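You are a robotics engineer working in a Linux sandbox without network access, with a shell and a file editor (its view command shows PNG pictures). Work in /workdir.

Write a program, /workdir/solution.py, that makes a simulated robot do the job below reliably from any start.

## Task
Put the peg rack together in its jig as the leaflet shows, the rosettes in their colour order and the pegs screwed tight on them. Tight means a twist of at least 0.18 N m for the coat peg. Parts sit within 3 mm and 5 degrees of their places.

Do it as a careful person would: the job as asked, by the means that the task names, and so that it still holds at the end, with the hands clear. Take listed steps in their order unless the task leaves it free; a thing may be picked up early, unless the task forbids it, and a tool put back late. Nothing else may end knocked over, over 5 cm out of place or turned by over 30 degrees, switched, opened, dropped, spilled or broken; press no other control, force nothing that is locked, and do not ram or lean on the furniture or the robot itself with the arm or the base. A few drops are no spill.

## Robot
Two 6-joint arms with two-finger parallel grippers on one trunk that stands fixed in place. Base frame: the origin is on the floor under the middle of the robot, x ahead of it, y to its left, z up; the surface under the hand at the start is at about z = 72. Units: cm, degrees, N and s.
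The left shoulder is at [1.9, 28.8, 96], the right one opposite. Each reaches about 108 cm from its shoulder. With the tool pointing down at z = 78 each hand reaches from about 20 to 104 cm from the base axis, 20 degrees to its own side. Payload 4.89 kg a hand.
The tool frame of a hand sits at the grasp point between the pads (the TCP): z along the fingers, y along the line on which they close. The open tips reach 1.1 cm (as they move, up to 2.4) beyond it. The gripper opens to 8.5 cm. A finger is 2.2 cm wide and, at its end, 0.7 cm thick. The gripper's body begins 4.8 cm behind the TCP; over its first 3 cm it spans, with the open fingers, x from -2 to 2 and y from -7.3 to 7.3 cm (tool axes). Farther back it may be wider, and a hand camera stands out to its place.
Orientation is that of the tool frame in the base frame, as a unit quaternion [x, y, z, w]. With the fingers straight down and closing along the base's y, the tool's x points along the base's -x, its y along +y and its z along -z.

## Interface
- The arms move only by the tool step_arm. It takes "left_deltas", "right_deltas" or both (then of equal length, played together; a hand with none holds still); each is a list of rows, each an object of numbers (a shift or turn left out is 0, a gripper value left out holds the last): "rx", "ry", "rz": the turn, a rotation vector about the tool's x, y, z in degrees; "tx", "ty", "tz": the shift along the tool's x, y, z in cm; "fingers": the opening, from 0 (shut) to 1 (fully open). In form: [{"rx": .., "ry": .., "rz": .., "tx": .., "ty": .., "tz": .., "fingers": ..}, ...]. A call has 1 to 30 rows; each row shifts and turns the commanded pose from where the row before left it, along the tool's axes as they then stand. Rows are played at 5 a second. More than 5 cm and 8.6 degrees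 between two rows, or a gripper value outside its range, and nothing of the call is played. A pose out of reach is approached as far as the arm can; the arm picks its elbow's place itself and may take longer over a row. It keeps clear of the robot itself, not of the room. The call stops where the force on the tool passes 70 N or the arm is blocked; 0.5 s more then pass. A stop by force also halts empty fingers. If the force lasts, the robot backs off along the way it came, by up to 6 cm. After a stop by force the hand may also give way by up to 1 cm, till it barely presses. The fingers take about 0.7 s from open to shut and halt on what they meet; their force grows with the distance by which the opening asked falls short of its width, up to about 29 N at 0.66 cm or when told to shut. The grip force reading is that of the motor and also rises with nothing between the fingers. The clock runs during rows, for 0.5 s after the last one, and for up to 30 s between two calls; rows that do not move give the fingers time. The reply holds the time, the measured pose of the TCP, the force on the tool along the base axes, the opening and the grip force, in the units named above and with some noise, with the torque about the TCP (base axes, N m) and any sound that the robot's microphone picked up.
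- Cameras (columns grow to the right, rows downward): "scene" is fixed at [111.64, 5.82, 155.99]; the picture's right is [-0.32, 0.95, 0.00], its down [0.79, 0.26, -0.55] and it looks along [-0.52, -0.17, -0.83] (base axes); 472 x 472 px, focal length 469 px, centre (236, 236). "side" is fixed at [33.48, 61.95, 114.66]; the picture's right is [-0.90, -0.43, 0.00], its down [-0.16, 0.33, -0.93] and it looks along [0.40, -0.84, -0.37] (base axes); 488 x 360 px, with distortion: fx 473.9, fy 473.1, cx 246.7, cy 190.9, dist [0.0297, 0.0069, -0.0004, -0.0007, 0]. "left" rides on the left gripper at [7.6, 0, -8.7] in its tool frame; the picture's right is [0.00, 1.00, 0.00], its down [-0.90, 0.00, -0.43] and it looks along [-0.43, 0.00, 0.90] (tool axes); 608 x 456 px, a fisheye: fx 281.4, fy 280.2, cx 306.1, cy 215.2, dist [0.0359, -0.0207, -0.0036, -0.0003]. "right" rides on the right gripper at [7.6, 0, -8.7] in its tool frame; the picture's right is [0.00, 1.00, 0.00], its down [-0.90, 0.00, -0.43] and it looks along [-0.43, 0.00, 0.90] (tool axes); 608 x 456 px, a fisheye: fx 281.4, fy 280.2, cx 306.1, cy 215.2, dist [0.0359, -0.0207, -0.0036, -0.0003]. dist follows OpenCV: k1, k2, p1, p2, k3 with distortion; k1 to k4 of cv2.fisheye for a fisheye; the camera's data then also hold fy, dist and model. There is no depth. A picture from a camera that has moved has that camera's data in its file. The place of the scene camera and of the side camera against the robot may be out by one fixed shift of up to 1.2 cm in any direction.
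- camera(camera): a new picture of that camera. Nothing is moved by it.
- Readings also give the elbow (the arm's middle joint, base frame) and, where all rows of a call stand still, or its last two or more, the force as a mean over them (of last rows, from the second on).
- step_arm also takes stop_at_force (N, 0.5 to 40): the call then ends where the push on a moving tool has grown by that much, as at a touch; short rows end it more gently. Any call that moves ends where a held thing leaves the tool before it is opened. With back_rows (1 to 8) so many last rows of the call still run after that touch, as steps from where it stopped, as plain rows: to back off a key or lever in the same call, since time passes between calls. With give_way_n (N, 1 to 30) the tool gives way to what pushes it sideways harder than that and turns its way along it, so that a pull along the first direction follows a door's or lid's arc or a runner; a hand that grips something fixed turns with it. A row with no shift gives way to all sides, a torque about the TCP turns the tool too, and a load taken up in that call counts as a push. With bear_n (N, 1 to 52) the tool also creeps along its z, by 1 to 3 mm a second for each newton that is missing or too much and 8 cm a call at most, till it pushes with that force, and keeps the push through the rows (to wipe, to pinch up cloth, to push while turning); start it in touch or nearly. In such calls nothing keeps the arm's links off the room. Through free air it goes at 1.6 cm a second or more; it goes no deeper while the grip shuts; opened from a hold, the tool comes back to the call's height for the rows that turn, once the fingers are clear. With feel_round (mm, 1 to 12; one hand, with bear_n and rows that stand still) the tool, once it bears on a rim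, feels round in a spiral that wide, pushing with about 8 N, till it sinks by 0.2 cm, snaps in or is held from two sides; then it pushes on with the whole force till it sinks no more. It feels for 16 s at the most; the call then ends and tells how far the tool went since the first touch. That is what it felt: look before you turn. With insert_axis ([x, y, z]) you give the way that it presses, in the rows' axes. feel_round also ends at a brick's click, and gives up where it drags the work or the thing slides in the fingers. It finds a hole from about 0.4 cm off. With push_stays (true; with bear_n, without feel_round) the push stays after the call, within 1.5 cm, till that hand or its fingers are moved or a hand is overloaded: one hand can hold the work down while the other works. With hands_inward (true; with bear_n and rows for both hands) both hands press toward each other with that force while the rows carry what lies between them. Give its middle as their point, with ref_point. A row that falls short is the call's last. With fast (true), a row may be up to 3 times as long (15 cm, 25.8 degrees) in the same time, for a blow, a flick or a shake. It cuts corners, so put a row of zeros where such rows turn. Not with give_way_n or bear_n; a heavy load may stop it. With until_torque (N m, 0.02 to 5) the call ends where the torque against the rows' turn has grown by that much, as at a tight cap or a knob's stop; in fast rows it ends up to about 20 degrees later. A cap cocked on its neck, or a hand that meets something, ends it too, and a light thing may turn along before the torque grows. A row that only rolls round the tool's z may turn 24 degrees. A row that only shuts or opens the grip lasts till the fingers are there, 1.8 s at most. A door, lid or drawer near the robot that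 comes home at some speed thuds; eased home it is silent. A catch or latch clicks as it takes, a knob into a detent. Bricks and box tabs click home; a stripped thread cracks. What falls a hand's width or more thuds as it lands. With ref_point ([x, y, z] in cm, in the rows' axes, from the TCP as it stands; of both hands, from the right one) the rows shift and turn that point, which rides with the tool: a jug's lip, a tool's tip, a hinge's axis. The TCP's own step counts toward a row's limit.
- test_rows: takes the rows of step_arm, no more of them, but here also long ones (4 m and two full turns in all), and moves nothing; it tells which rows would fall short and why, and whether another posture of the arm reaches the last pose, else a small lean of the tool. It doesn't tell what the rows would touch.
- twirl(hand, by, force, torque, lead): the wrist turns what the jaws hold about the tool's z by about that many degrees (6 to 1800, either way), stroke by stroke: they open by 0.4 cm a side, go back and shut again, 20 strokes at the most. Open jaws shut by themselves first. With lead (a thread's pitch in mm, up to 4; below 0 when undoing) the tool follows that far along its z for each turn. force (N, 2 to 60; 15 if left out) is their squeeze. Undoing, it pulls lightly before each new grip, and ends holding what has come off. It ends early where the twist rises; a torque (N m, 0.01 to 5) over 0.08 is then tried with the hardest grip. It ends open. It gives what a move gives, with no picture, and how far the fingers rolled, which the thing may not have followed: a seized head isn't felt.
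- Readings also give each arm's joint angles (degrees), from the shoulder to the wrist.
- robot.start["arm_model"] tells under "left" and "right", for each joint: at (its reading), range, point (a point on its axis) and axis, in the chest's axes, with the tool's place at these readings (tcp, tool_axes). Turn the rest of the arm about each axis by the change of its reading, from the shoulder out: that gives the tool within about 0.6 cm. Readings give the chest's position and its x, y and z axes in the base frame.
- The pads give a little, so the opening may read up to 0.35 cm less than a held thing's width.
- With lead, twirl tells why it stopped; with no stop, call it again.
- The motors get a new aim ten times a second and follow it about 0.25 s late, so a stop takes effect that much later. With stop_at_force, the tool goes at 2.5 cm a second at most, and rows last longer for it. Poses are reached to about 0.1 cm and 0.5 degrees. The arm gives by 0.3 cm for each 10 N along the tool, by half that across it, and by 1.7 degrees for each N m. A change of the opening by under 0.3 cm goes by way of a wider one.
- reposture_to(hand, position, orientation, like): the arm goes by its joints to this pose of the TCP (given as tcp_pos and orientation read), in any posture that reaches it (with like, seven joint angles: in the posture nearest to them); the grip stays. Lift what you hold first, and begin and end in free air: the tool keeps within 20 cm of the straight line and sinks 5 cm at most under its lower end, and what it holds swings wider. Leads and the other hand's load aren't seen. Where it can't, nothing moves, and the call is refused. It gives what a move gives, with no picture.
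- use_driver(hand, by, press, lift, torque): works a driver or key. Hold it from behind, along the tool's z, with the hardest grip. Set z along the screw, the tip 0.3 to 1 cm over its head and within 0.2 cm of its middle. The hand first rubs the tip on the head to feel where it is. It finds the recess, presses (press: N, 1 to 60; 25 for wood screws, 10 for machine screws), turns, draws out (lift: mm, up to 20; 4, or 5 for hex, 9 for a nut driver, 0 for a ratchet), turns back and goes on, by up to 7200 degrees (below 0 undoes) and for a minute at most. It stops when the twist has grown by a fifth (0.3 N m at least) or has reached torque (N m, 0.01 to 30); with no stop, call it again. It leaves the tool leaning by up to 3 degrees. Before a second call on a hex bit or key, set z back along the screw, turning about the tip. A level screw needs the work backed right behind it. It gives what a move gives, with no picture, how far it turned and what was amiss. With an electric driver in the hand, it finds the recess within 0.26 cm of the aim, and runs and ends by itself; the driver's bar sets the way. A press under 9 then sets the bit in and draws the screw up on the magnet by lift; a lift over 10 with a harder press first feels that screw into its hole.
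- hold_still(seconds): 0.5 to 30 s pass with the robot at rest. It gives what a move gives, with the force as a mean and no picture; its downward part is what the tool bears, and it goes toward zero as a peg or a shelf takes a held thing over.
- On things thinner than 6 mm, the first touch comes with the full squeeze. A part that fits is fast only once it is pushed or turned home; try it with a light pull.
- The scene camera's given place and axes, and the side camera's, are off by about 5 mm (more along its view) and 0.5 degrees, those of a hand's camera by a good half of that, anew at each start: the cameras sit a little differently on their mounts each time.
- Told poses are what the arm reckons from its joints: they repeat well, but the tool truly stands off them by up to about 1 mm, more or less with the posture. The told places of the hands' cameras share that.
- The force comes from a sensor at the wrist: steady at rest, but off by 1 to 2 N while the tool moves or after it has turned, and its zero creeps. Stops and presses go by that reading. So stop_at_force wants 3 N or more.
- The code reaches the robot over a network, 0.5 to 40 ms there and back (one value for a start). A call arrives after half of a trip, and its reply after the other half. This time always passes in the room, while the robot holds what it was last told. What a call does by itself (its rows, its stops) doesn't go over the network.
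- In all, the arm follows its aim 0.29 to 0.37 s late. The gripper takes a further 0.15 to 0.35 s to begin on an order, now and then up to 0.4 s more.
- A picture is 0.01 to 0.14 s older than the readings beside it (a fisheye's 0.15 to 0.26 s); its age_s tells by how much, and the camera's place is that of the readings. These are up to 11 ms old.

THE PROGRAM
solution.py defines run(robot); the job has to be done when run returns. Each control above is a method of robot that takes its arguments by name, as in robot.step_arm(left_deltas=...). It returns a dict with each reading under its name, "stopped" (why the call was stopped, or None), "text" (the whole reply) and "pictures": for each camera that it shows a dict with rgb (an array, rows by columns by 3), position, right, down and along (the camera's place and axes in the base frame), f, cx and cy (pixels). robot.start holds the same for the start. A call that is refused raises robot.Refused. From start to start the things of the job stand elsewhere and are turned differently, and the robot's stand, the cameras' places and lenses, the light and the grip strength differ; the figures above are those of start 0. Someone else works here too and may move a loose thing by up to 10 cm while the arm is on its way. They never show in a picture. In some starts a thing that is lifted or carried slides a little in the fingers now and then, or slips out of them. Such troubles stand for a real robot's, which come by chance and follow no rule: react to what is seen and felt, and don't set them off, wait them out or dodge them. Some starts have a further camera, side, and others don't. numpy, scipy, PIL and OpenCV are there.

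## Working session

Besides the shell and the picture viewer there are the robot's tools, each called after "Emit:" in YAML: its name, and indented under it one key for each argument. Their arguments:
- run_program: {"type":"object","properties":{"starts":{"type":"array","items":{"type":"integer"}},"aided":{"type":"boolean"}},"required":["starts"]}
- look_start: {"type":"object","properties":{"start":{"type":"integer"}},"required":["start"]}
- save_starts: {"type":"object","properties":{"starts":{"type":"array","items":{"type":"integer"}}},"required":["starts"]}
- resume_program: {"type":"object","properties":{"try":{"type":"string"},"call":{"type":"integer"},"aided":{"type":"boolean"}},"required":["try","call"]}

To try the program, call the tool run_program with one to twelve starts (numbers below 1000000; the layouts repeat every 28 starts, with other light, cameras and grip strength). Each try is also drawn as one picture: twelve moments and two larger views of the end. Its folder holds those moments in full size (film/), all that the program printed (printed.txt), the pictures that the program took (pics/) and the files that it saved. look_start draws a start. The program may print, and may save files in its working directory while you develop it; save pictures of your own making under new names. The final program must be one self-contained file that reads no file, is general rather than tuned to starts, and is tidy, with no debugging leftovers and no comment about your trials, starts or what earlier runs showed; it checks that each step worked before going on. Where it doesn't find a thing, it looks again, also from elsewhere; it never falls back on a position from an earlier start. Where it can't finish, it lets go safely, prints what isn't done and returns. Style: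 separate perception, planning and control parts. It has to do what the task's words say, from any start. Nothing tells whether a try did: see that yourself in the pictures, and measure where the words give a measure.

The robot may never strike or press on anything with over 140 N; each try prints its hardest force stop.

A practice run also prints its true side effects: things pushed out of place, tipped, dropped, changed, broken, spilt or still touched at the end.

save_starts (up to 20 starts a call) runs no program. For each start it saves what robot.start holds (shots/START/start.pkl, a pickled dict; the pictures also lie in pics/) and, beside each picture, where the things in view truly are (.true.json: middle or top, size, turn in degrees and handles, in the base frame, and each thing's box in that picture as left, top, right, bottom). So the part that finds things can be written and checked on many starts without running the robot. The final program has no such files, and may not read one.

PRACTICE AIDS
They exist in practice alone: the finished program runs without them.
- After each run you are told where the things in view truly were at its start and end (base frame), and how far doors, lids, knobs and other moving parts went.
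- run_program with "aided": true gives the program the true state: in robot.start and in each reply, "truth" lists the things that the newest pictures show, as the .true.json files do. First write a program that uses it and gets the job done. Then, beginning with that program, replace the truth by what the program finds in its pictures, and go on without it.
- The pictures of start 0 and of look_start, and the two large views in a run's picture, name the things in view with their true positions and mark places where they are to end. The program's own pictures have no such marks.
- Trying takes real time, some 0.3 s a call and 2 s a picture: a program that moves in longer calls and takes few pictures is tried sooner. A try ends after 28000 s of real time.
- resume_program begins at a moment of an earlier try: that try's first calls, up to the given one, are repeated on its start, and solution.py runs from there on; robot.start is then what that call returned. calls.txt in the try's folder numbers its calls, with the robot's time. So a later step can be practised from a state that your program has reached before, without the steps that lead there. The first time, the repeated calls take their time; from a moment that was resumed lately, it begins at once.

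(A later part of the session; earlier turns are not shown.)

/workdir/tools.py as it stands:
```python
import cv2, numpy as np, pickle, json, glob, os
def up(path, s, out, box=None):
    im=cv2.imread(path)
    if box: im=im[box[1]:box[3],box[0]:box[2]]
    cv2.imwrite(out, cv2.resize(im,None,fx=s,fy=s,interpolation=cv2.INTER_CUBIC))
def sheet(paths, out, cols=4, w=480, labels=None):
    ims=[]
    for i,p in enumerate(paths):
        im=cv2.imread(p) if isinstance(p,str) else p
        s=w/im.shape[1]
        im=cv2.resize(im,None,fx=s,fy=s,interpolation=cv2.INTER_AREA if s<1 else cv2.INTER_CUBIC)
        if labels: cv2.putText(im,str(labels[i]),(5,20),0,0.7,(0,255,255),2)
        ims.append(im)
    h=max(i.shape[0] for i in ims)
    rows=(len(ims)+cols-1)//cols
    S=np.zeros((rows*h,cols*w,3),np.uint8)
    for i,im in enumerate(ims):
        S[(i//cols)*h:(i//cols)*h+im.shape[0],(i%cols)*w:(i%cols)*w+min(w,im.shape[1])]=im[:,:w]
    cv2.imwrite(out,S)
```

View /workdir/tmp/a.png

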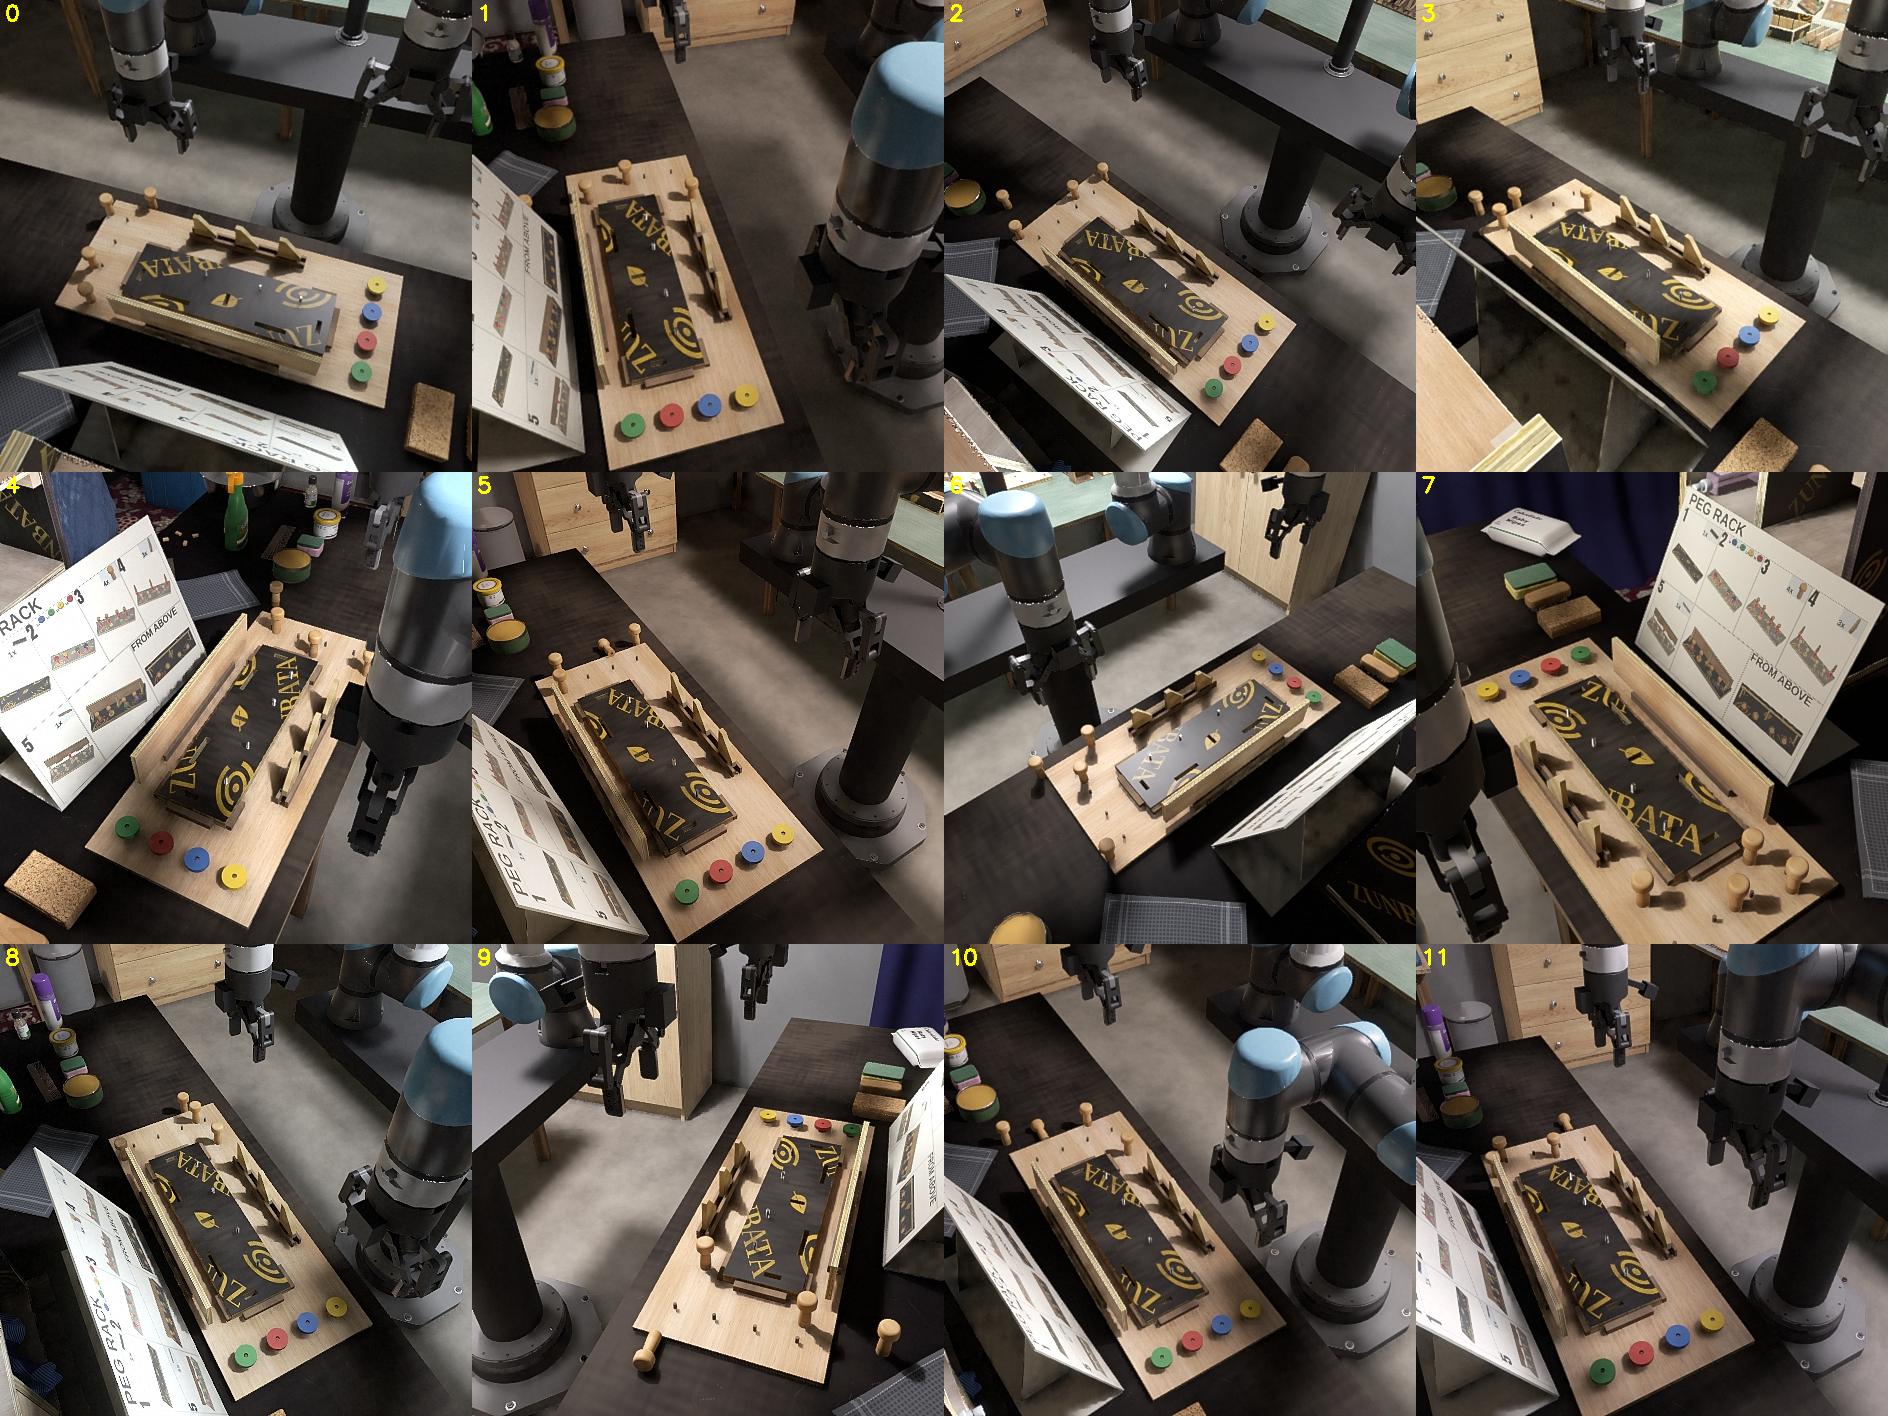

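View /workdir/tmp/b.png

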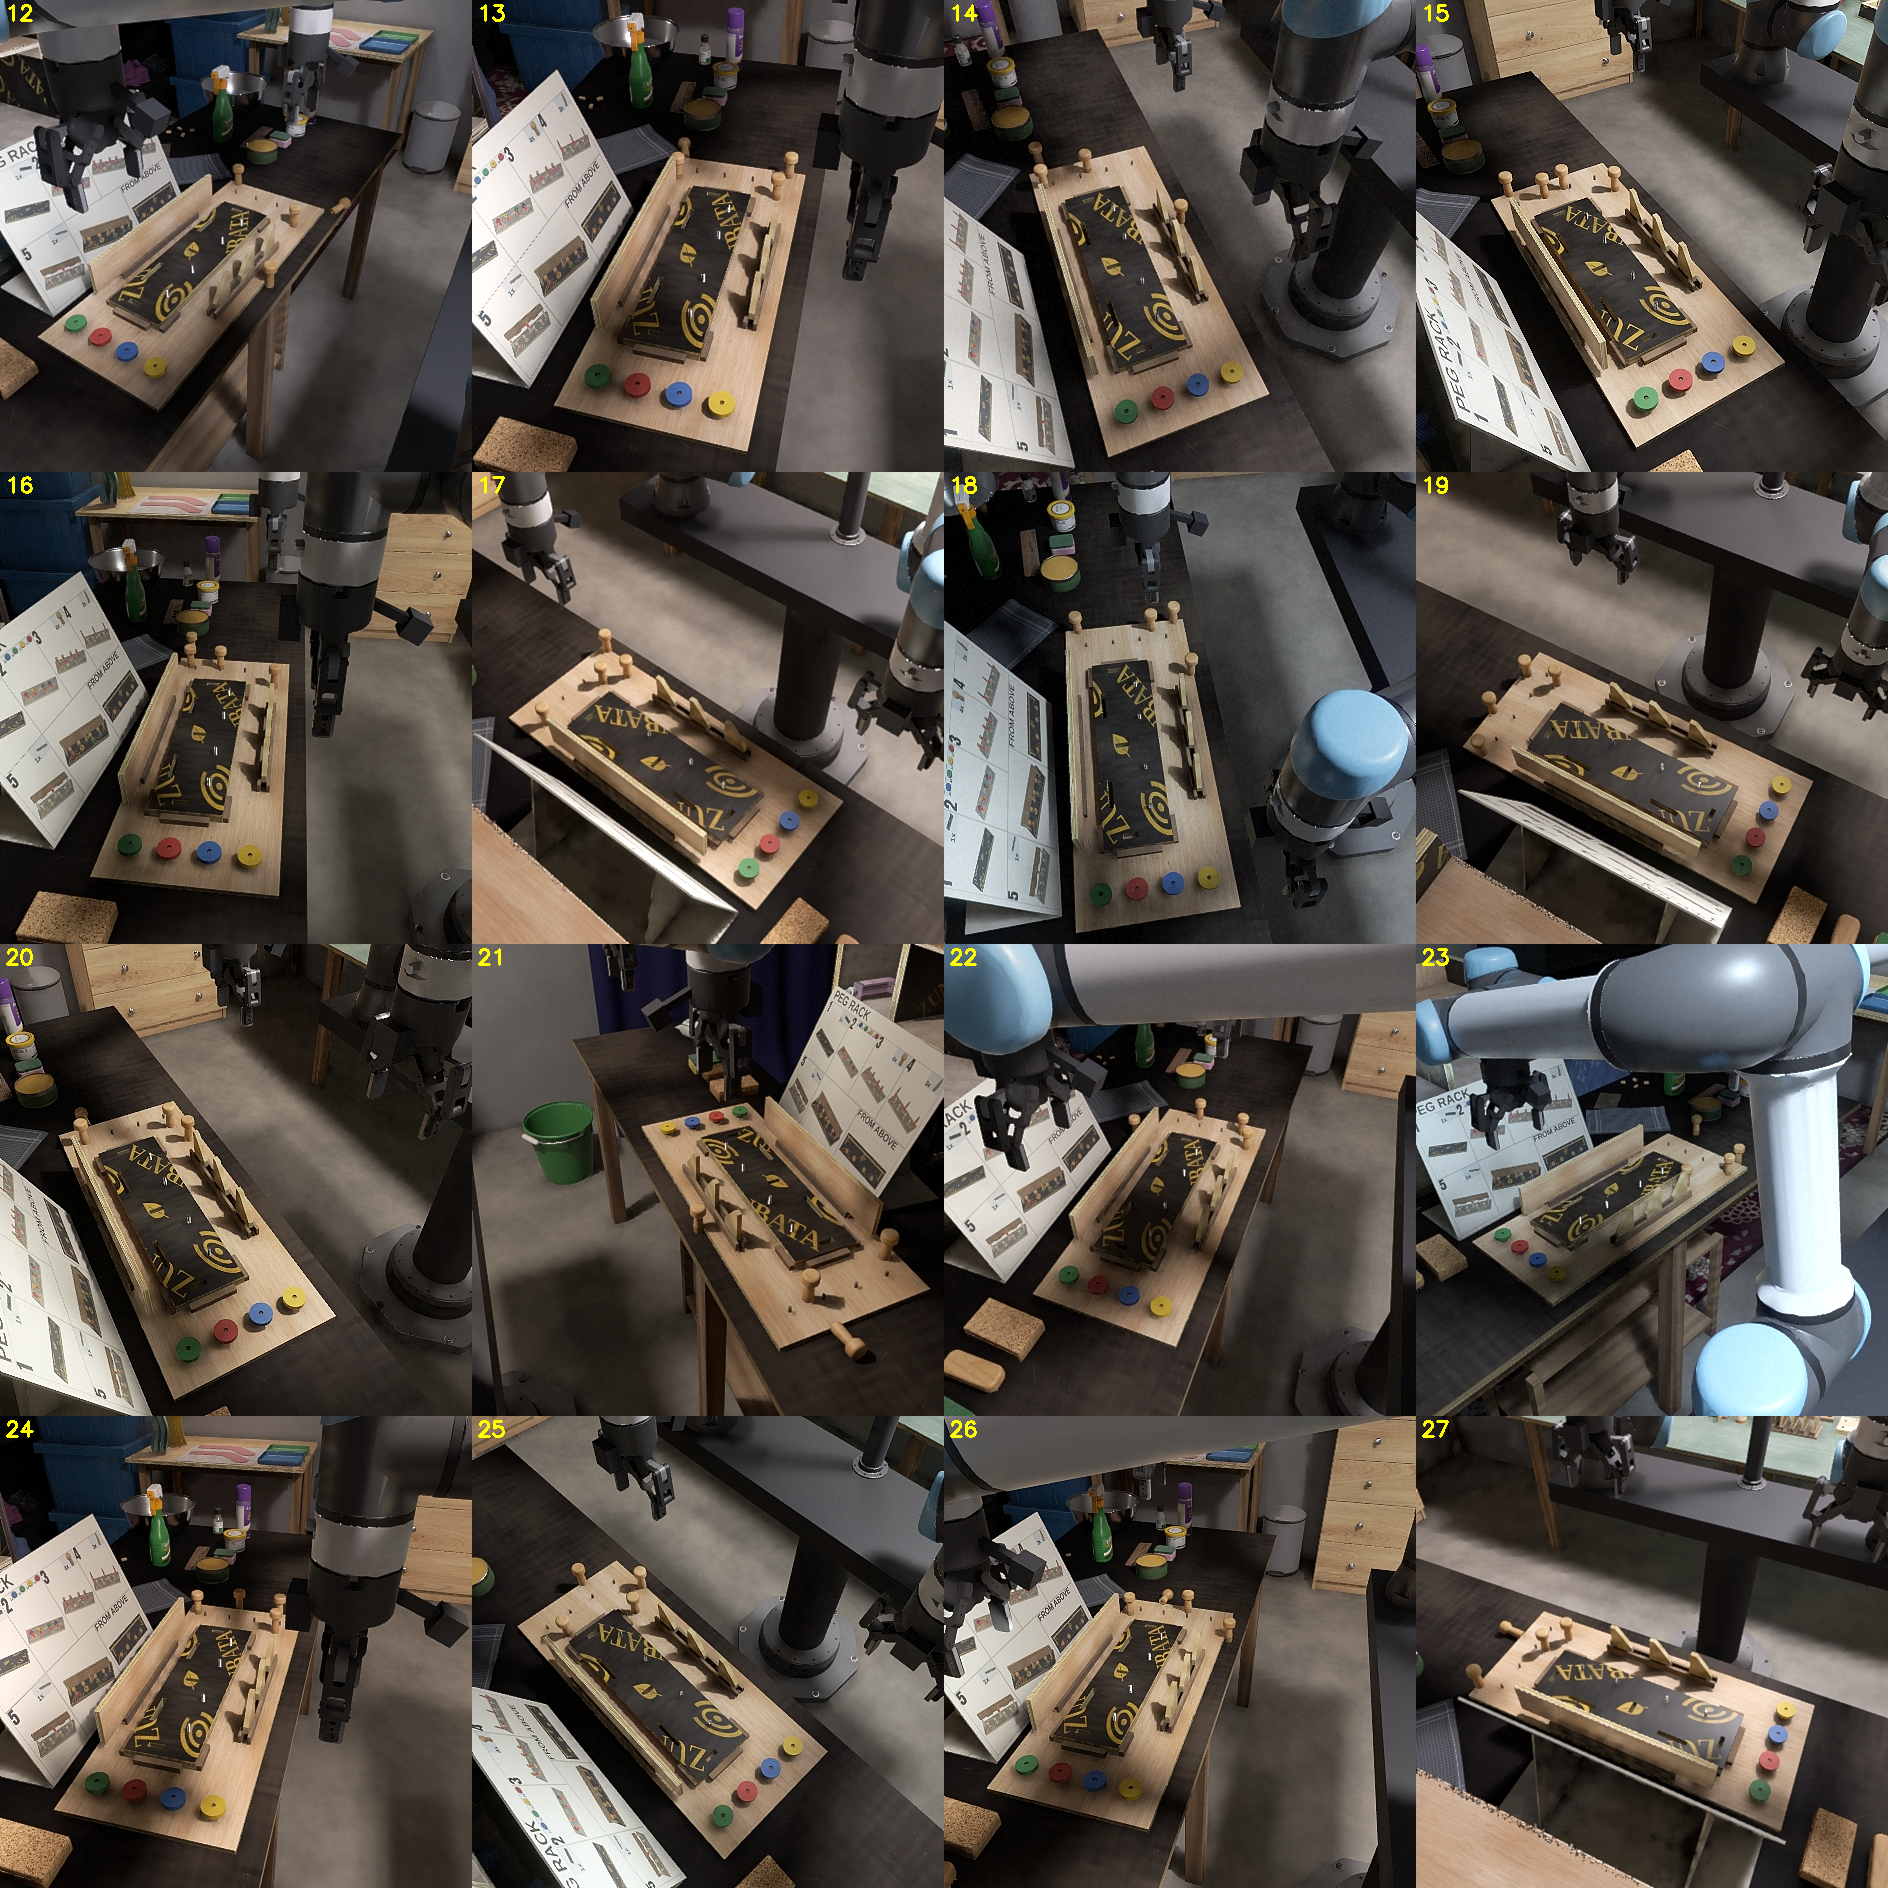

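```bash
cd /workdir && cat >> tools.py <<'E'
def truth(i):
    T={}
    for f in glob.glob(f'shots/{i}/pics/000_*.true.json'):
        for t in json.load(open(f))['things']:
            T[(t['name'],tuple(t.get('centre',t.get('top',[0]))))]=t
    return list(T.values())
E
python3 -c "
from tools import *
names=set()
for i in range(28):
    T=truth(i)
    b=[t for t in T if t['name']=='rack back'][0]
    d=pickle.load(open(f'shots/{i}/start.pkl','rb'))
    print(i,'back',b['centre'],b['yaw'],len(d['pictures']), d['left_tcp_pos'],d['right_tcp_pos'],len(T), d['chest position'])
    c=np.array(b['centre']); c[2]=0
    s='   '
    for t in T:
        names.add(t['name'])
        if t['name']=='coat peg': s+=' %s t%s y%s|'%(np.round(np.array(t['centre'])-c,1).tolist(),t['tilt'],t['yaw'])
    print(s)
    for t in T:
        if not any(k in t['name'] for k in ['peg','rosette','rack','bracket']): print('      ',t['name'],np.round(np.array(t['centre'])-c,1),t['size'],t['yaw'])
print(names)
"
```

```text
0 back [73.5, -8.0, 74.7] -90.0 4 [54.57, 12.96, 107.58] [61.4, -24.48, 99.41] 14 [-0.02, -0.01, 96.0]
    [-11.8, -31.5, 75.7] t0 y100.0| [1.4, -28.6, 75.7] t0 y-34.0| [-16.8, -23.6, 74.8] t0 y90.0| [8.6, -25.5, 75.7] t0 y-86.0|
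1 back [78.5, 7.0, 74.7] -90.0 4 [63.02, 43.12, 107.52] [64.56, -23.72, 101.53] 16 [-0.01, 0.01, 95.98]
    [7.6, -22.9, 75.7] t0 y-2.0| [-1.1, -26.6, 75.7] t0 y-64.0| [-13.4, -18.0, 75.7] t0 y5.0| [20.0, -22.6, 74.8] t0 y-84.0|
       tin of wax [ 12. -50.  74.] [9.0, 9.0, 4.0] -90.0
       sanding block [11.5 39.5 73.5] [11.0, 6.2, 3.0] -2.0
2 back [78.5, 2.0, 74.7] -90.0 4 [61.03, 36.97, 106.37] [54.33, -24.18, 99.25] 16 [-0.01, -0.02, 96.0]
    [9.7, -30.7, 75.7] t0 y81.0| [-7.1, -29.6, 75.7] t0 y-56.0| [-16.4, -28.8, 74.8] t0 y-109.0| [6.0, -41.1, 74.8] t0 y42.0|
       sanding block [11.5 39.5 73.5] [11.0, 6.2, 3.0] -2.0
       small scrubbing brush [11.  47.3 73.7] [9.5, 3.6, 3.4] 2.0
3 back [83.5, 2.0, 74.7] -90.0 4 [62.01, 28.54, 101.16] [59.08, -19.53, 98.24] 15 [-0.02, 0.02, 96.01]
    [-9.7, -20.3, 75.7] t0 y55.0| [0.9, -32.9, 74.8] t0 y-131.0| [7.1, -28.9, 75.7] t0 y60.0| [7.6, -38.0, 74.8] t0 y67.0|
       sanding block [11.5 39.5 73.5] [11.0, 6.2, 3.0] -2.0
4 back [78.5, 2.0, 74.7] -90.0 4 [52.26, 29.54, 104.14] [66.32, -22.76, 98.68] 15 [0.0, 0.0, 96.01]
    [-15.0, -22.7, 75.7] t0 y-72.0| [-3.7, -23.2, 75.7] t0 y-153.0| [5.9, -26.8, 75.7] t0 y16.0| [10.3, -36.6, 74.8] t0 y70.0|
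       tin of wax [ 12. -50.  74.] [9.0, 9.0, 4.0] -90.0
5 back [73.5, -3.0, 74.7] -90.0 4 [53.6, 16.37, 103.12] [62.67, -26.32, 104.53] 14 [-0.0, 0.01, 96.0]
    [-13.8, -33.3, 74.8] t0 y-43.0| [-6.5, -34.0, 73.5] t95 y4.0| [7.1, -25.6, 75.7] t0 y87.0| [6.1, -31.2, 75.7] t0 y108.0|
6 back [63.5, 7.0, 74.7] -90.0 4 [51.81, 38.56, 102.96] [53.46, -16.82, 98.45] 16 [0.0, -0.01, 96.01]
    [-15.7, -32.8, 74.8] t0 y-118.0| [-8.4, -26.5, 75.7] t0 y-105.0| [-15.2, -20.7, 75.7] t0 y28.0| [8.4, -31.0, 75.7] t0 y38.0|
       sanding block [11.5 39.5 73.5] [11.0, 6.2, 3.0] -2.0
       small scrubbing brush [11.  47.3 73.7] [9.5, 3.6, 3.4] 2.0Traceback (most recent call last):
  File "<string>", line 6, in <module>
    b=[t for t in T if t['name']=='rack back'][0]
      ~~~~~~~~~~~~~~~~~~~~~~~~~~~~~~~~~~~~~~~~^^^
IndexError: list index out of range
```

Emit:
look_start:
  start: 21

```text
clock: 0.0
left_tcp_pos: [51.4, 22.42, 106.96]
left_orientation: [0.0, 1.0, 0.0, 0.0]
left_contact_force: [0.0, 0.0, 0.0]
left_moment: [0.0, 0.0, 0.0]
left_grip_width: 8.53
left_gripper_force: 0.0
left_joint angles: [7.6, -1.3, 0.0, 102.0, 100.8, 90.0, 7.6]
left_elbow: [5.01, 41.4, 138.49]
right_tcp_pos: [53.23, -17.58, 104.59]
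right_orientation: [0.001, 1.0, 0.001, 0.0]
right_contact_force: [0.0, 0.0, 0.0]
right_moment: [0.0, 0.0, 0.0]
right_grip_width: 8.53
right_gripper_force: 0.0
right_joint angles: [12.7, 4.6, 0.0, 99.5, 104.1, 89.9, 12.8]
right_elbow: [9.22, -40.58, 138.4]
chest position: [0.0, -0.01, 96.01]
chest axes: [[1.0, -0.0002, 0.0], [0.0002, 1.0, 0.0], [0.0, 0.0, 1.0]]
pictures: runs/003_start21/pics/000_scene.png, runs/003_start21/pics/000_right.png, runs/003_start21/pics/000_left.png, runs/003_start21/pics/000_side.png
```

```bash
cd /workdir && cat shots/7/pics/000_scene.true.json; echo; cat shots/7/pics/000_left.true.json; echo;  python3 -c "
from tools import *
names=set()
for i in range(7,28):
    T=truth(i)
    bb=[t for t in T if t['name']=='rack back']
    d=pickle.load(open(f'shots/{i}/start.pkl','rb'))
    if not bb: print(i,'none',len(T)); continue
    b=bb[0]
    print(i,'back',b['centre'],b['yaw'],len(d['pictures']), d['left_tcp_pos'],d['right_tcp_pos'],len(T), d['chest position'])
    c=np.array(b['centre']); c[2]=0
    s='   '
    for t in T:
        names.add(t['name'])
        if t['name']=='coat peg': s+=' %s t%s y%s|'%(np.round(np.array(t['centre'])-c,1).tolist(),t['tilt'],t['yaw'])
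    print(s)
print(names)
"
```

```text
{"time_s": 0.0, "things": [{"name": "red rosette", "centre": [84.5, 34.0, 74.3], "size": [3.6, 3.6, 0.8], "yaw": -90.0, "tilt": 0, "foot_top_z": [73.9, 74.7], "box": [125, 186, 145, 202]}, {"name": "yellow rosette", "centre": [72.5, 34.0, 74.3], "size": [3.6, 3.6, 0.8], "yaw": -90.0, "tilt": 0, "foot_top_z": [73.9, 74.7], "box": [60, 210, 83, 228]}, {"name": "green rosette", "centre": [90.5, 34.0, 74.3], "size": [3.6, 3.6, 0.8], "yaw": -90.0, "tilt": 0, "foot_top_z": [73.9, 74.7], "box": [154, 174, 175, 190]}, {"name": "blue rosette", "centre": [78.5, 34.0, 74.3], "size": [3.6, 3.6, 0.8], "yaw": -90.0, "tilt": 0, "foot_top_z": [73.9, 74.7], "box": [93, 198, 115, 215]}, {"name": "shelf bracket", "centre": [71.5, 16.0, 76.5], "size": [4.8, 0.9, 7.2], "yaw": -90.0, "tilt": 0, "foot_top_z": [72.9, 80.1], "box": [103, 263, 124, 297]}, {"name": "shelf bracket", "centre": [71.5, 7.0, 76.5], "size": [4.8, 0.9, 7.2], "yaw": -90.0, "tilt": 0, "foot_top_z": [72.9, 80.1], "box": [131, 302, 153, 337]}, {"name": "shelf bracket", "centre": [71.5, -2.0, 76.5], "size": [4.8, 0.9, 7.2], "yaw": -90.0, "tilt": 0, "foot_top_z": [72.9, 80.1], "box": [162, 346, 186, 382]}, {"name": "rack shelf", "centre": [93.3, 7.0, 77.1], "size": [39.0, 0.9, 8.4], "yaw": -90.0, "tilt": 0, "foot_top_z": [72.9, 81.3], "box": [196, 165, 358, 348]}, {"name": "coat peg", "centre": [72.7, -12.9, 75.7], "size": [2.8, 2.8, 5.6], "yaw": -164.0, "tilt": 0, "foot_top_z": [72.9, 78.5], "box": [215, 397, 238, 436]}, {"name": "coat peg", "centre": [87.8, -15.8, 75.7], "size": [2.8, 2.8, 5.6], "yaw": -175.0, "tilt": 0, "foot_top_z": [72.9, 78.5], "box": [326, 356, 348, 394]}, {"name": "coat peg", "centre": [81.9, -19.9, 75.7], "size": [2.8, 2.8, 5.6], "yaw": 46.0, "tilt": 0, "foot_top_z":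 [72.9, 78.5], "box": [310, 401, 334, 441]}, {"name": "coat peg", "centre": [89.5, -22.1, 75.7], "size": [2.8, 2.8, 5.6], "yaw": -151.0, "tilt": 0, "foot_top_z": [72.9, 78.5], "box": [368, 384, 393, 423]}, {"name": "sanding block", "centre": [95.0, 46.5, 73.5], "size": [11.0, 6.2, 3.0], "yaw": -2.0, "tilt": 0, "foot_top_z": [72.0, 75.0], "box": [121, 124, 185, 167]}, {"name": "small scrubbing brush", "centre": [94.5, 54.3, 73.7], "size": [9.5, 3.6, 3.4], "yaw": 2.0, "tilt": 0, "foot_top_z": [72.0, 75.4], "box": [109, 110, 155, 142]}]}
{"time_s": 0.0, "things": [{"name": "red rosette", "centre": [84.5, 34.0, 74.3], "size": [3.6, 3.6, 0.8], "yaw": -90.0, "tilt": 0, "foot_top_z": [73.9, 74.7], "box": [258, 232, 279, 253]}, {"name": "yellow rosette", "centre": [72.5, 34.0, 74.3], "size": [3.6, 3.6, 0.8], "yaw": -90.0, "tilt": 0, "foot_top_z": [73.9, 74.7], "box": [251, 158, 277, 185]}, {"name": "green rosette", "centre": [90.5, 34.0, 74.3], "size": [3.6, 3.6, 0.8], "yaw": -90.0, "tilt": 0, "foot_top_z": [73.9, 74.7], "box": [260, 262, 281, 281]}, {"name": "blue rosette", "centre": [78.5, 34.0, 74.3], "size": [3.6, 3.6, 0.8], "yaw": -90.0, "tilt": 0, "foot_top_z": [73.9, 74.7], "box": [254, 197, 278, 220]}, {"name": "shelf bracket", "centre": [71.5, 16.0, 76.5], "size": [4.8, 0.9, 7.2], "yaw": -90.0, "tilt": 0, "foot_top_z": [72.9, 80.1], "box": [121, 166, 167, 185]}, {"name": "shelf bracket", "centre": [71.5, 7.0, 76.5], "size": [4.8, 0.9, 7.2], "yaw": -90.0, "tilt": 0, "foot_top_z": [72.9, 80.1], "box": [79, 169, 122, 188]}, {"name": "shelf bracket", "centre": [71.5, -2.0, 76.5], "size": [4.8, 0.9, 7.2], "yaw": -90.0, "tilt": 0, "foot_top_z": [72.9, 80.1], "box": [47, 172, 85, 190]}, {"name": "rack shelf", "centre": [93.3, 7.0, 77.1], "size": [39.0, 0.9, 8.4], "yaw": -90.0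, "tilt": 0, "foot_top_z": [72.9, 81.3], "box": [55, 265, 233, 312]}, {"name": "coat peg", "centre": [72.7, -12.9, 75.7], "size": [2.8, 2.8, 5.6], "yaw": -164.0, "tilt": 0, "foot_top_z": [72.9, 78.5], "box": [28, 178, 52, 199]}, {"name": "coat peg", "centre": [87.8, -15.8, 75.7], "size": [2.8, 2.8, 5.6], "yaw": -175.0, "tilt": 0, "foot_top_z": [72.9, 78.5], "box": [43, 241, 65, 264]}, {"name": "coat peg", "centre": [81.9, -19.9, 75.7], "size": [2.8, 2.8, 5.6], "yaw": 46.0, "tilt": 0, "foot_top_z": [72.9, 78.5], "box": [26, 219, 47, 240]}, {"name": "coat peg", "centre": [89.5, -22.1, 75.7], "size": [2.8, 2.8, 5.6], "yaw": -151.0, "tilt": 0, "foot_top_z": [72.9, 78.5], "box": [32, 245, 53, 269]}, {"name": "sanding block", "centre": [95.0, 46.5, 73.5], "size": [11.0, 6.2, 3.0], "yaw": -2.0, "tilt": 0, "foot_top_z": [72.0, 75.0], "box": [321, 259, 362, 314]}, {"name": "small scrubbing brush", "centre": [94.5, 54.3, 73.7], "size": [9.5, 3.6, 3.4], "yaw": 2.0, "tilt": 0, "foot_top_z": [72.0, 75.4], "box": [370, 262, 395, 309]}]}
7 none 14
8 back [68.5, -3.0, 74.7] -90.0 4 [60.91, 28.91, 103.24] [53.03, -18.2, 101.18] 16 [0.0, -0.0, 95.98]
    [-10.7, -19.4, 75.7] t0 y-147.0| [-9.1, -27.9, 75.7] t0 y-105.0| [-8.2, -33.0, 74.8] t0 y26.0| [10.1, -24.7, 75.7] t0 y21.0|
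9 back [73.5, 2.0, 74.7] -90.0 4 [57.99, 32.09, 97.18] [57.24, -20.74, 106.06] 16 [0.01, -0.01, 96.0]
    [-11.7, -34.9, 73.2] t83 y6.0| [-9.5, -17.9, 75.7] t0 y10.0| [7.3, -23.6, 75.7] t0 y-180.0| [18.3, -24.1, 74.8] t0 y-19.0|
10 back [68.5, -3.0, 74.7] -90.0 4 [61.5, 23.75, 103.34] [58.85, -27.16, 107.88] 16 [0.0, 0.0, 96.01]
    [3.0, -34.8, 73.2] t83 y6.0| [-7.3, -31.8, 75.7] t0 y16.0| [-10.9, -19.0, 75.7] t0 y73.0| [10.5, -36.5, 74.8] t0 y146.0|
11 back [68.5, 2.0, 74.7] -90.0 4 [54.79, 25.77, 99.52] [53.41, -17.0, 97.65] 16 [0.01, 0.01, 96.0]
    [7.4, -28.3, 75.7] t0 y-1.0| [-9.3, -34.8, 73.2] t83 y12.0| [-3.2, -24.4, 75.7] t0 y-70.0| [9.9, -23.5, 75.7] t0 y-46.0|
12 back [63.5, 2.0, 74.7] -90.0 4 [54.8, 29.31, 107.55] [52.14, -20.61, 100.43] 16 [-0.0, 0.02, 95.99]
    [-18.6, -34.6, 73.2] t82 y0.0| [-12.1, -21.8, 75.7] t0 y-100.0| [-16.4, -1.8, 74.8] t0 y81.0| [8.9, -31.3, 75.7] t0 y-154.0|
13 back [83.5, -3.0, 74.7] -90.0 4 [60.06, 21.87, 105.05] [61.87, -20.64, 105.29] 14 [0.01, 0.02, 95.99]
    [-12.2, -30.4, 75.7] t0 y-14.0| [-10.7, -22.3, 75.7] t0 y80.0| [12.1, -34.9, 73.2] t82 y1.0| [10.5, -24.4, 75.7] t0 y143.0|
14 back [73.5, 12.0, 74.7] -90.0 4 [58.31, 36.09, 107.31] [55.48, -8.26, 99.68] 14 [-0.0, -0.01, 96.03]
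    [9.0, -27.2, 75.7] t0 y-14.0| [-1.0, -28.6, 75.7] t0 y10.0| [-15.2, -7.3, 75.7] t0 y4.0| [8.6, -35.8, 74.8] t0 y-85.0|
15 back [73.5, -3.0, 74.7] -90.0 4 [62.68, 36.09, 103.1] [54.55, -27.23, 100.83] 16 [-0.01, -0.0, 96.02]
    [-3.8, -27.8, 75.7] t0 y-156.0| [-13.2, -21.3, 75.7] t0 y-8.0| [1.0, -27.0, 75.7] t0 y-90.0| [7.5, -31.5, 75.7] t0 y146.0|
16 back [78.5, 7.0, 74.7] -90.0 4 [60.06, 33.3, 101.68] [67.71, -18.73, 100.93] 16 [-0.0, -0.0, 95.98]
    [1.0, -28.1, 75.7] t0 y27.0| [8.3, -28.1, 75.7] t0 y-60.0| [-12.2, -21.3, 75.7] t0 y-8.0| [9.6, -36.5, 74.8] t0 y111.0|
17 back [68.5, 7.0, 74.7] -90.0 4 [61.54, 46.09, 106.59] [67.07, -19.48, 102.19] 16 [-0.01, 0.0, 95.99]
    [-15.2, -30.2, 75.7] t0 y64.0| [-7.8, -24.0, 75.7] t0 y6.0| [-12.5, -21.2, 75.7] t0 y179.0| [7.5, -24.9, 75.7] t0 y19.0|
18 back [68.5, 12.0, 74.7] -90.0 4 [50.49, 42.82, 99.46] [61.28, -5.53, 100.15] 16 [-0.0, 0.01, 96.0]
    [-13.3, -31.5, 75.7] t0 y-175.0| [-8.0, -30.0, 75.7] t0 y77.0| [-14.9, -16.4, 75.7] t0 y-156.0| [8.6, -31.6, 75.7] t0 y-31.0|
19 back [73.5, 7.0, 74.7] -90.0 4 [56.18, 37.25, 97.66] [55.33, -9.06, 104.39] 16 [0.02, 0.02, 96.0]
    [1.8, -31.7, 75.7] t0 y35.0| [-9.3, -30.8, 75.7] t0 y-91.0| [-10.4, -24.0, 75.7] t0 y23.0| [10.7, -27.6, 75.7] t0 y-172.0|
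20 back [83.5, -8.0, 74.7] -90.0 4 [59.67, 18.15, 105.54] [59.58, -24.99, 99.88] 14 [0.02, 0.01, 96.01]
    [-11.3, -23.6, 75.7] t0 y-132.0| [5.1, -34.8, 73.2] t83 y-144.0| [-13.0, -17.5, 75.7] t0 y26.0| [7.0, -27.0, 75.7] t0 y-90.0|
21 back [68.5, -8.0, 74.7] -90.0 4 [51.4, 22.42, 106.96] [53.23, -17.58, 104.59] 15 [0.0, -0.01, 96.01]
    [-7.2, -26.0, 75.7] t0 y-170.0| [-16.4, -4.1, 74.8] t0 y-149.0| [-6.1, -34.8, 73.2] t83 y178.0| [9.2, -23.6, 75.7] t0 y6.0|
22 back [63.5, 7.0, 74.7] -90.0 4 [66.24, 36.9, 107.59] [55.4, -8.33, 102.87] 16 [-0.0, -0.0, 96.0]
    [-12.6, -22.4, 75.7] t0 y76.0| [-10.0, -27.9, 75.7] t0 y38.0| [2.2, -30.6, 75.7] t0 y-32.0| [15.7, -18.7, 74.8] t0 y-2.0|
23 back [68.5, 2.0, 74.7] -90.0 4 [63.28, 29.41, 103.82] [51.2, -22.78, 100.32] 16 [0.0, 0.01, 96.0]
    [-13.7, -26.2, 75.7] t0 y59.0| [-11.9, -33.0, 74.8] t0 y-50.0| [-9.0, -15.3, 75.7] t0 y-72.0| [6.5, -38.4, 74.8] t0 y148.0|
24 back [83.5, -3.0, 74.7] -90.0 4 [57.9, 28.15, 100.12] [60.98, -20.53, 97.38] 14 [-0.02, -0.01, 95.98]
    [-10.1, -30.9, 75.7] t0 y-54.0| [0.1, -33.0, 74.8] t0 y111.0| [-10.5, -23.8, 75.7] t0 y177.0| [9.1, -27.9, 75.7] t0 y-45.0|
25 back [68.5, 7.0, 74.7] -90.0 4 [50.92, 40.52, 105.09] [55.67, -6.52, 105.53] 16 [0.01, -0.01, 96.0]
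    [-15.1, -21.9, 75.7] t0 y-117.0| [-9.6, -17.5, 75.7] t0 y82.0| [-5.8, -31.9, 75.7] t0 y40.0| [4.6, -22.8, 75.7] t0 y82.0|
26 none 16
27 back [73.5, 2.0, 74.7] -90.0 4 [52.88, 28.71, 106.03] [54.17, -14.35, 106.93] 14 [-0.0, 0.01, 95.99]
    [-6.9, -34.8, 73.2] t83 y14.0| [-5.6, -24.8, 75.7] t0 y8.0| [-10.5, -21.9, 75.7] t0 y-2.0| [8.5, -31.5, 75.7] t0 y168.0|
{'small scrubbing brush', 'shelf bracket', 'rack shelf', 'tin of wax', 'pump head', 'rack leaflet', 'yellow rosette', 'sanding block', 'green rosette', 'coat peg', 'red rosette', 'sponge', 'blue rosette', 'rack back', 'rack jig'}
```

View /workdir/runs/003_start21/pics/000_scene.png

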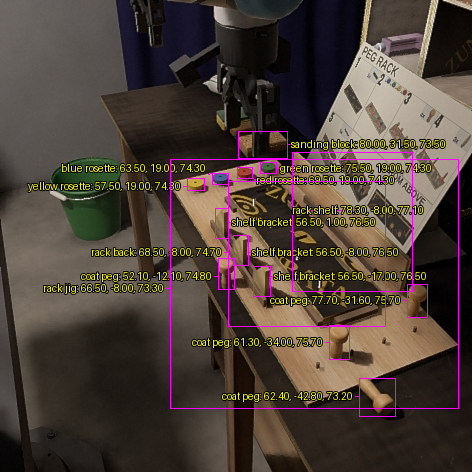

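```bash
cd /workdir && python3 -c "
from tools import *
for i in range(28):
    T=truth(i)
    s=[t for t in T if t['name']=='rack shelf'][0]
    c=np.array(s['centre'])-[9.8,0,0]; c[2]=0
    for t in T:
        if t['name'] in('rack leaflet','pump head','sponge') or (i in (7,26) and 'peg' in t['name']): print(i,t['name'],np.round(np.array(t['centre'])-c,1),t['size'],t['yaw'],t['tilt'],t['foot_top_z'])
" | sort -u -k2 | head -30
cat > base.py <<'E'
import numpy as np, cv2, pickle
from scipy.spatial.transform import Rotation as Rot
DOWN=np.array([[-1.,0,0],[0,1,0],[0,0,-1]])
def rot(axis,deg): 
    a=np.array({'x':[1,0,0],'y':[0,1,0],'z':[0,0,1]}[axis] if isinstance(axis,str) else axis,float)
    return Rot.from_rotvec(a/np.linalg.norm(a)*np.radians(deg)).as_matrix()
class Arm:
    def __init__(s,robot,hand):
        s.r=robot;s.h=hand;s.take(robot.start); s.cp=s.p.copy(); s.cR=s.R.copy()
    def take(s,o):
        s.o=o
        s.p=np.array(o[s.h+'_tcp_pos'],float); s.R=Rot.from_quat(o[s.h+'_orientation']).as_matrix()
        s.f=np.array(o[s.h+'_contact_force']); s.w=o[s.h+'_grip_width']; s.m=np.array(o[s.h+'_moment'])
    def rows(s,p,R,step=3.,turn=8.,fingers=None):
        p=np.array(p,float)
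        rv=Rot.from_matrix(s.cR.T@R).as_rotvec()
        n=max(1,int(np.ceil(max(np.linalg.norm(p-s.cp)/step,np.degrees(np.linalg.norm(rv))/turn))))
        out=[];d=(p-s.cp)/n
        for i in range(n):
            t=s.cR.T@d; r=np.degrees(rv)/n
            row=dict(tx=t[0],ty=t[1],tz=t[2],rx=r[0],ry=r[1],rz=r[2])
            row={k:float(v) for k,v in row.items()}
            if fingers is not None: row['fingers']=fingers
            out.append(row); s.cp=s.cp+d; s.cR=s.cR@Rot.from_rotvec(rv/n).as_matrix()
        return out
    def play(s,rows,**k):
        for i in range(0,len(rows),30):
            o=s.r.step_arm(**{s.h+'_deltas':rows[i:i+30]},**k); s.take(o)
            if o['stopped']: print('STOP',o['stopped']); s.cp=s.p.copy(); s.cR=s.R.copy(); break
        return o
    def go(s,p,R=None,step=3.,fingers=None,**k):
        R=s.cR if R is None else R
        o=s.play(s.rows(p,R,step,fingers=fingers),**k)
        print(s.h,'go',np.round(p,2),'err',np.round(s.p-p,3),np.round(np.degrees(Rot.from_matrix(s.R@R.T).as_rotvec()),2),'f',s.f,'t',o['clock'])
        return o
E
cat base.py > solution.py; cat >> solution.py <<'E'
def run(robot):
    L=Arm(robot,'left');Rr=Arm(robot,'right')
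    c=np.array([73.5,-8,0])
    shots=[]
    def shot(a):
        o=robot.camera(camera=a.h); shots.append(o['pictures'][a.h]); return o
    o=Rr.go([55,-45,105])
    print(o['text'],o.keys(),o['pictures'].keys())
    L.go(c+[5,0,105],rot('y',-35)@DOWN); o=shot(L); print(o['text'],o.keys())
    for y in (10,0,-10):
        L.go(c+[17,y,98],rot('y',-40)@DOWN); shot(L)
    for y in (-10,0,10):
        L.go(c+[12,y,90],rot('y',-35)@DOWN); shot(L)
    L.go(c+[0,20,92],DOWN); shot(L)
    L.go(c+[0,27,82],DOWN); shot(L)
    L.go(c+[0,15,84],DOWN); shot(L)
    L.go(c+[4,15,84],DOWN); shot(L)
    L.go(c+[4,0,84],DOWN); shot(L)
    L.go(c+[-8,0,86],DOWN); shot(L)
    L.go(c+[-18,5,86],rot('y',-45)@DOWN); shot(L)
    L.go(c+[-15,9,83],rot('y',-45)@DOWN); shot(L)
    L.go(c+[-15,27,80],rot('y',-45)@DOWN); shot(L)
    L.go(c+[-15,27,100],DOWN); shot(L)
    pickle.dump(shots,open('shots.pkl','wb'))
E
```

```text
7 coat peg [  4.3 -22.8  75.7] [2.8, 2.8, 5.6] -175.0 0 [72.9, 78.5]
7 coat peg [  6.  -29.1  75.7] [2.8, 2.8, 5.6] -151.0 0 [72.9, 78.5]
7 coat peg [ -1.6 -26.9  75.7] [2.8, 2.8, 5.6] 46.0 0 [72.9, 78.5]
7 coat peg [-10.8 -19.9  75.7] [2.8, 2.8, 5.6] -164.0 0 [72.9, 78.5]Traceback (most recent call last):
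  File "<string>", line 8, in <module>
    if t['name'] in('rack leaflet','pump head','sponge') or (i in (7,26) and 'peg' in t['name']): print(i,t['name'],np.round(np.array(t['centre'])-c,1),t['size'],t['yaw'],t['tilt'],t['foot_top_z'])
                                                                                                                                                        ~^^^^^^^^
KeyError: 'size'
```

Emit:
run_program:
  starts: [0]
  aided: true

```text
start 0: the program ran to its end; ended at 32 s after 35 calls; force stops 0; side effects: none; picture: runs/004_start0/film.png
truly, at the start (base frame, cm): red rosette middle [74.5, 19.0, 74.3], turned -90.0 degrees; yellow rosette middle [62.5, 19.0, 74.3], turned -90.0 degrees; green rosette middle [80.5, 19.0, 74.3], turned -90.0 degrees; blue rosette middle [68.5, 19.0, 74.3], turned -90.0 degrees; shelf bracket middle [61.5, 1.0, 76.5], turned -90.0 degrees; shelf bracket middle [61.5, -8.0, 76.5], turned -90.0 degrees; shelf bracket middle [61.5, -17.0, 76.5], turned -90.0 degrees; rack shelf middle [83.3, -8.0, 77.1], turned -90.0 degrees; coat peg middle [61.7, -39.5, 75.7], turned 100.0 degrees; coat peg middle [74.9, -36.6, 75.7], turned -34.0 degrees; coat peg middle [56.7, -31.6, 74.8], turned 90.0 degrees; coat peg middle [82.1, -33.5, 75.7], turned -86.0 degrees; rack back middle [73.5, -8.0, 74.7], turned -90.0 degrees; rack jig middle [71.5, -8.0, 73.3], turned -90.0 degrees
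truly, at the end (base frame, cm): red rosette middle [74.5, 19.0, 74.3], turned -90.0 degrees; yellow rosette middle [62.5, 19.0, 74.3], turned -90.0 degrees; green rosette middle [80.5, 19.0, 74.3], turned -90.0 degrees; blue rosette middle [68.5, 19.0, 74.3], turned -90.0 degrees; shelf bracket middle [61.5, 1.0, 76.5], turned -90.0 degrees; shelf bracket middle [61.5, -8.0, 76.5], turned -90.0 degrees; shelf bracket middle [61.5, -17.0, 76.5], turned -90.0 degrees; rack shelf middle [83.3, -8.0, 77.1], turned -90.0 degrees; coat peg middle [61.7, -39.5, 75.7], turned 100.0 degrees; coat peg middle [74.9, -36.6, 75.7], turned -34.0 degrees; coat peg middle [56.7, -31.6, 74.8], turned 90.0 degrees; coat peg middle [82.1, -33.5, 75.7], turned -86.0 degrees; sanding block middle [85.0, 31.5, 73.5], turned -2.0 degrees; small scrubbing brush middle [84.5, 39.3, 73.7], turned 2.0 degrees; rack back middle [73.5, -8.0, 74.7], turned -90.0 degrees; rack jig middle [71.5, -8.0, 73.3], turned -90.0 degrees
truly, parts that move: mist button slides from 0 (shut) to 5 (open) mm: -0 at the start, -0 to -0 on the way, -0 at the end
ht_moment: [-0.09, -0.02, 0.02]
right_grip_width: 8.51
right_gripper_force: 0.0
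right_joint angles: [-19.4, -1.2, 0.0, 104.8, 103.7, 89.9, -19.3]
right_elbow: [5.41, -41.0, 138.51]
right joints allow a turn about the tool's z of: [190.0, -150.0]
chest position: [-0.02, -0.01, 96.0]
chest axes: [[1.0, -0.0001, 0.0], [0.0001, 1.0, 0.0], [0.0, 0.0, 1.0]] dict_keys(['stopped', 'text', 'clock', 'left_tcp_pos', 'left_orientation', 'left_contact_force', 'left_moment', 'left_grip_width', 'left_gripper_force', 'left_joint angles', 'left_elbow', 'right_tcp_pos', 'right_orientation', 'right_contact_force', 'right_moment', 'right_grip_width', 'right_gripper_force', 'right_joint angles', 'right_elbow', "right joints allow a turn about the tool's z of", 'chest position', 'chest axes', 'truth', 'pictures']) dict_keys([])
left go [ 78.5  -8.  105. ] err [-0.02 -0.08  0.03] [0.07 0.34 0.14] f [-1.3  0.  -1.3] t 5.1
taken dict_keys(['stopped', 'text', 'taken', 'truth', 'pictures'])
left go [90.5  2.  98. ] err [-0.01 -0.06  0.07] [-0.04  0.23  0.11] f [-2.3 -0.2 -0.7] t 7.0
left go [90.5 -8.  98. ] err [-0.02 -0.02 -0.02] [0.03 0.23 0.25] f [-2.2 -0.9 -1.1] t 8.5
left go [ 90.5 -18.   98. ] err [-0.18  2.62 -0.04] [-0.32 -0.24 -0.12] f [-2.  -0.5 -1.4] t 10.3
left go [ 85.5 -18.   90. ] err [-0.16  2.64 -0.03] [-0.44 -0.28 -0.14] f [-1.8  0.1 -0.8] t 11.8
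left go [85.5 -8.  90. ] err [-0.11  2.59 -0.01] [-0.51 -0.28 -0.28] f [-1.9 -0.4 -0.8] t 13.3
left go [85.5  2.  90. ] err [-0.16  2.68 -0.1 ] [-0.4  -0.28 -0.25] f [-1.8  0.  -1.2] t 14.8
left go [73.5 12.  92. ] err [-0.08  2.68 -0.13] [-0.11 -0.46 -0.11] f [-0.1 -0.3 -0.7] t 16.7
left go [73.5 19.  82. ] err [-0.04  2.62 -0.15] [-0.23 -0.23 -0.11] f [-0.1  0.  -0.4] t 18.4
left go [73.5  7.  84. ] err [-0.13  2.67 -0.17] [ 0.   -0.11 -0.11] f [-0.5  0.3 -0.2] t 20.1
left go [77.5  7.  84. ] err [-0.11  2.58 -0.11] [-0.11 -0.11 -0.11] f [-0.3 -0.1 -0.6] t 21.2
left go [77.5 -8.  84. ] err [-0.11  2.65 -0.16] [ 0.   -0.11 -0.11] f [0.6 0.  0. ] t 22.9
left go [65.5 -8.  86. ] err [-0.08  2.7  -0.18] [-0.11 -0.34 -0.11] f [-0.3  0.  -0.3] t 24.6
left go [55.5 -3.  86. ] err [-0.1   2.68 -0.11] [-0.49  0.08 -0.33] f [-1.8 -0.4 -1. ] t 26.5
left go [58.5  1.  83. ] err [-0.09  2.64 -0.11] [-0.34 -0.28 -0.39] f [-1.9  0.2 -1.2] t 27.6
left go [58.5 19.  80. ] err [-0.06  2.59 -0.17] [-0.34 -0.39 -0.39] f [-1.9 -0.5 -1. ] t 29.7
left go [ 58.5  19.  100. ] err [-0.17  2.63 -0.14] [-0.23 -0.34 -0.23] f [ 0.1  0.1 -0.2] t 31.9
```

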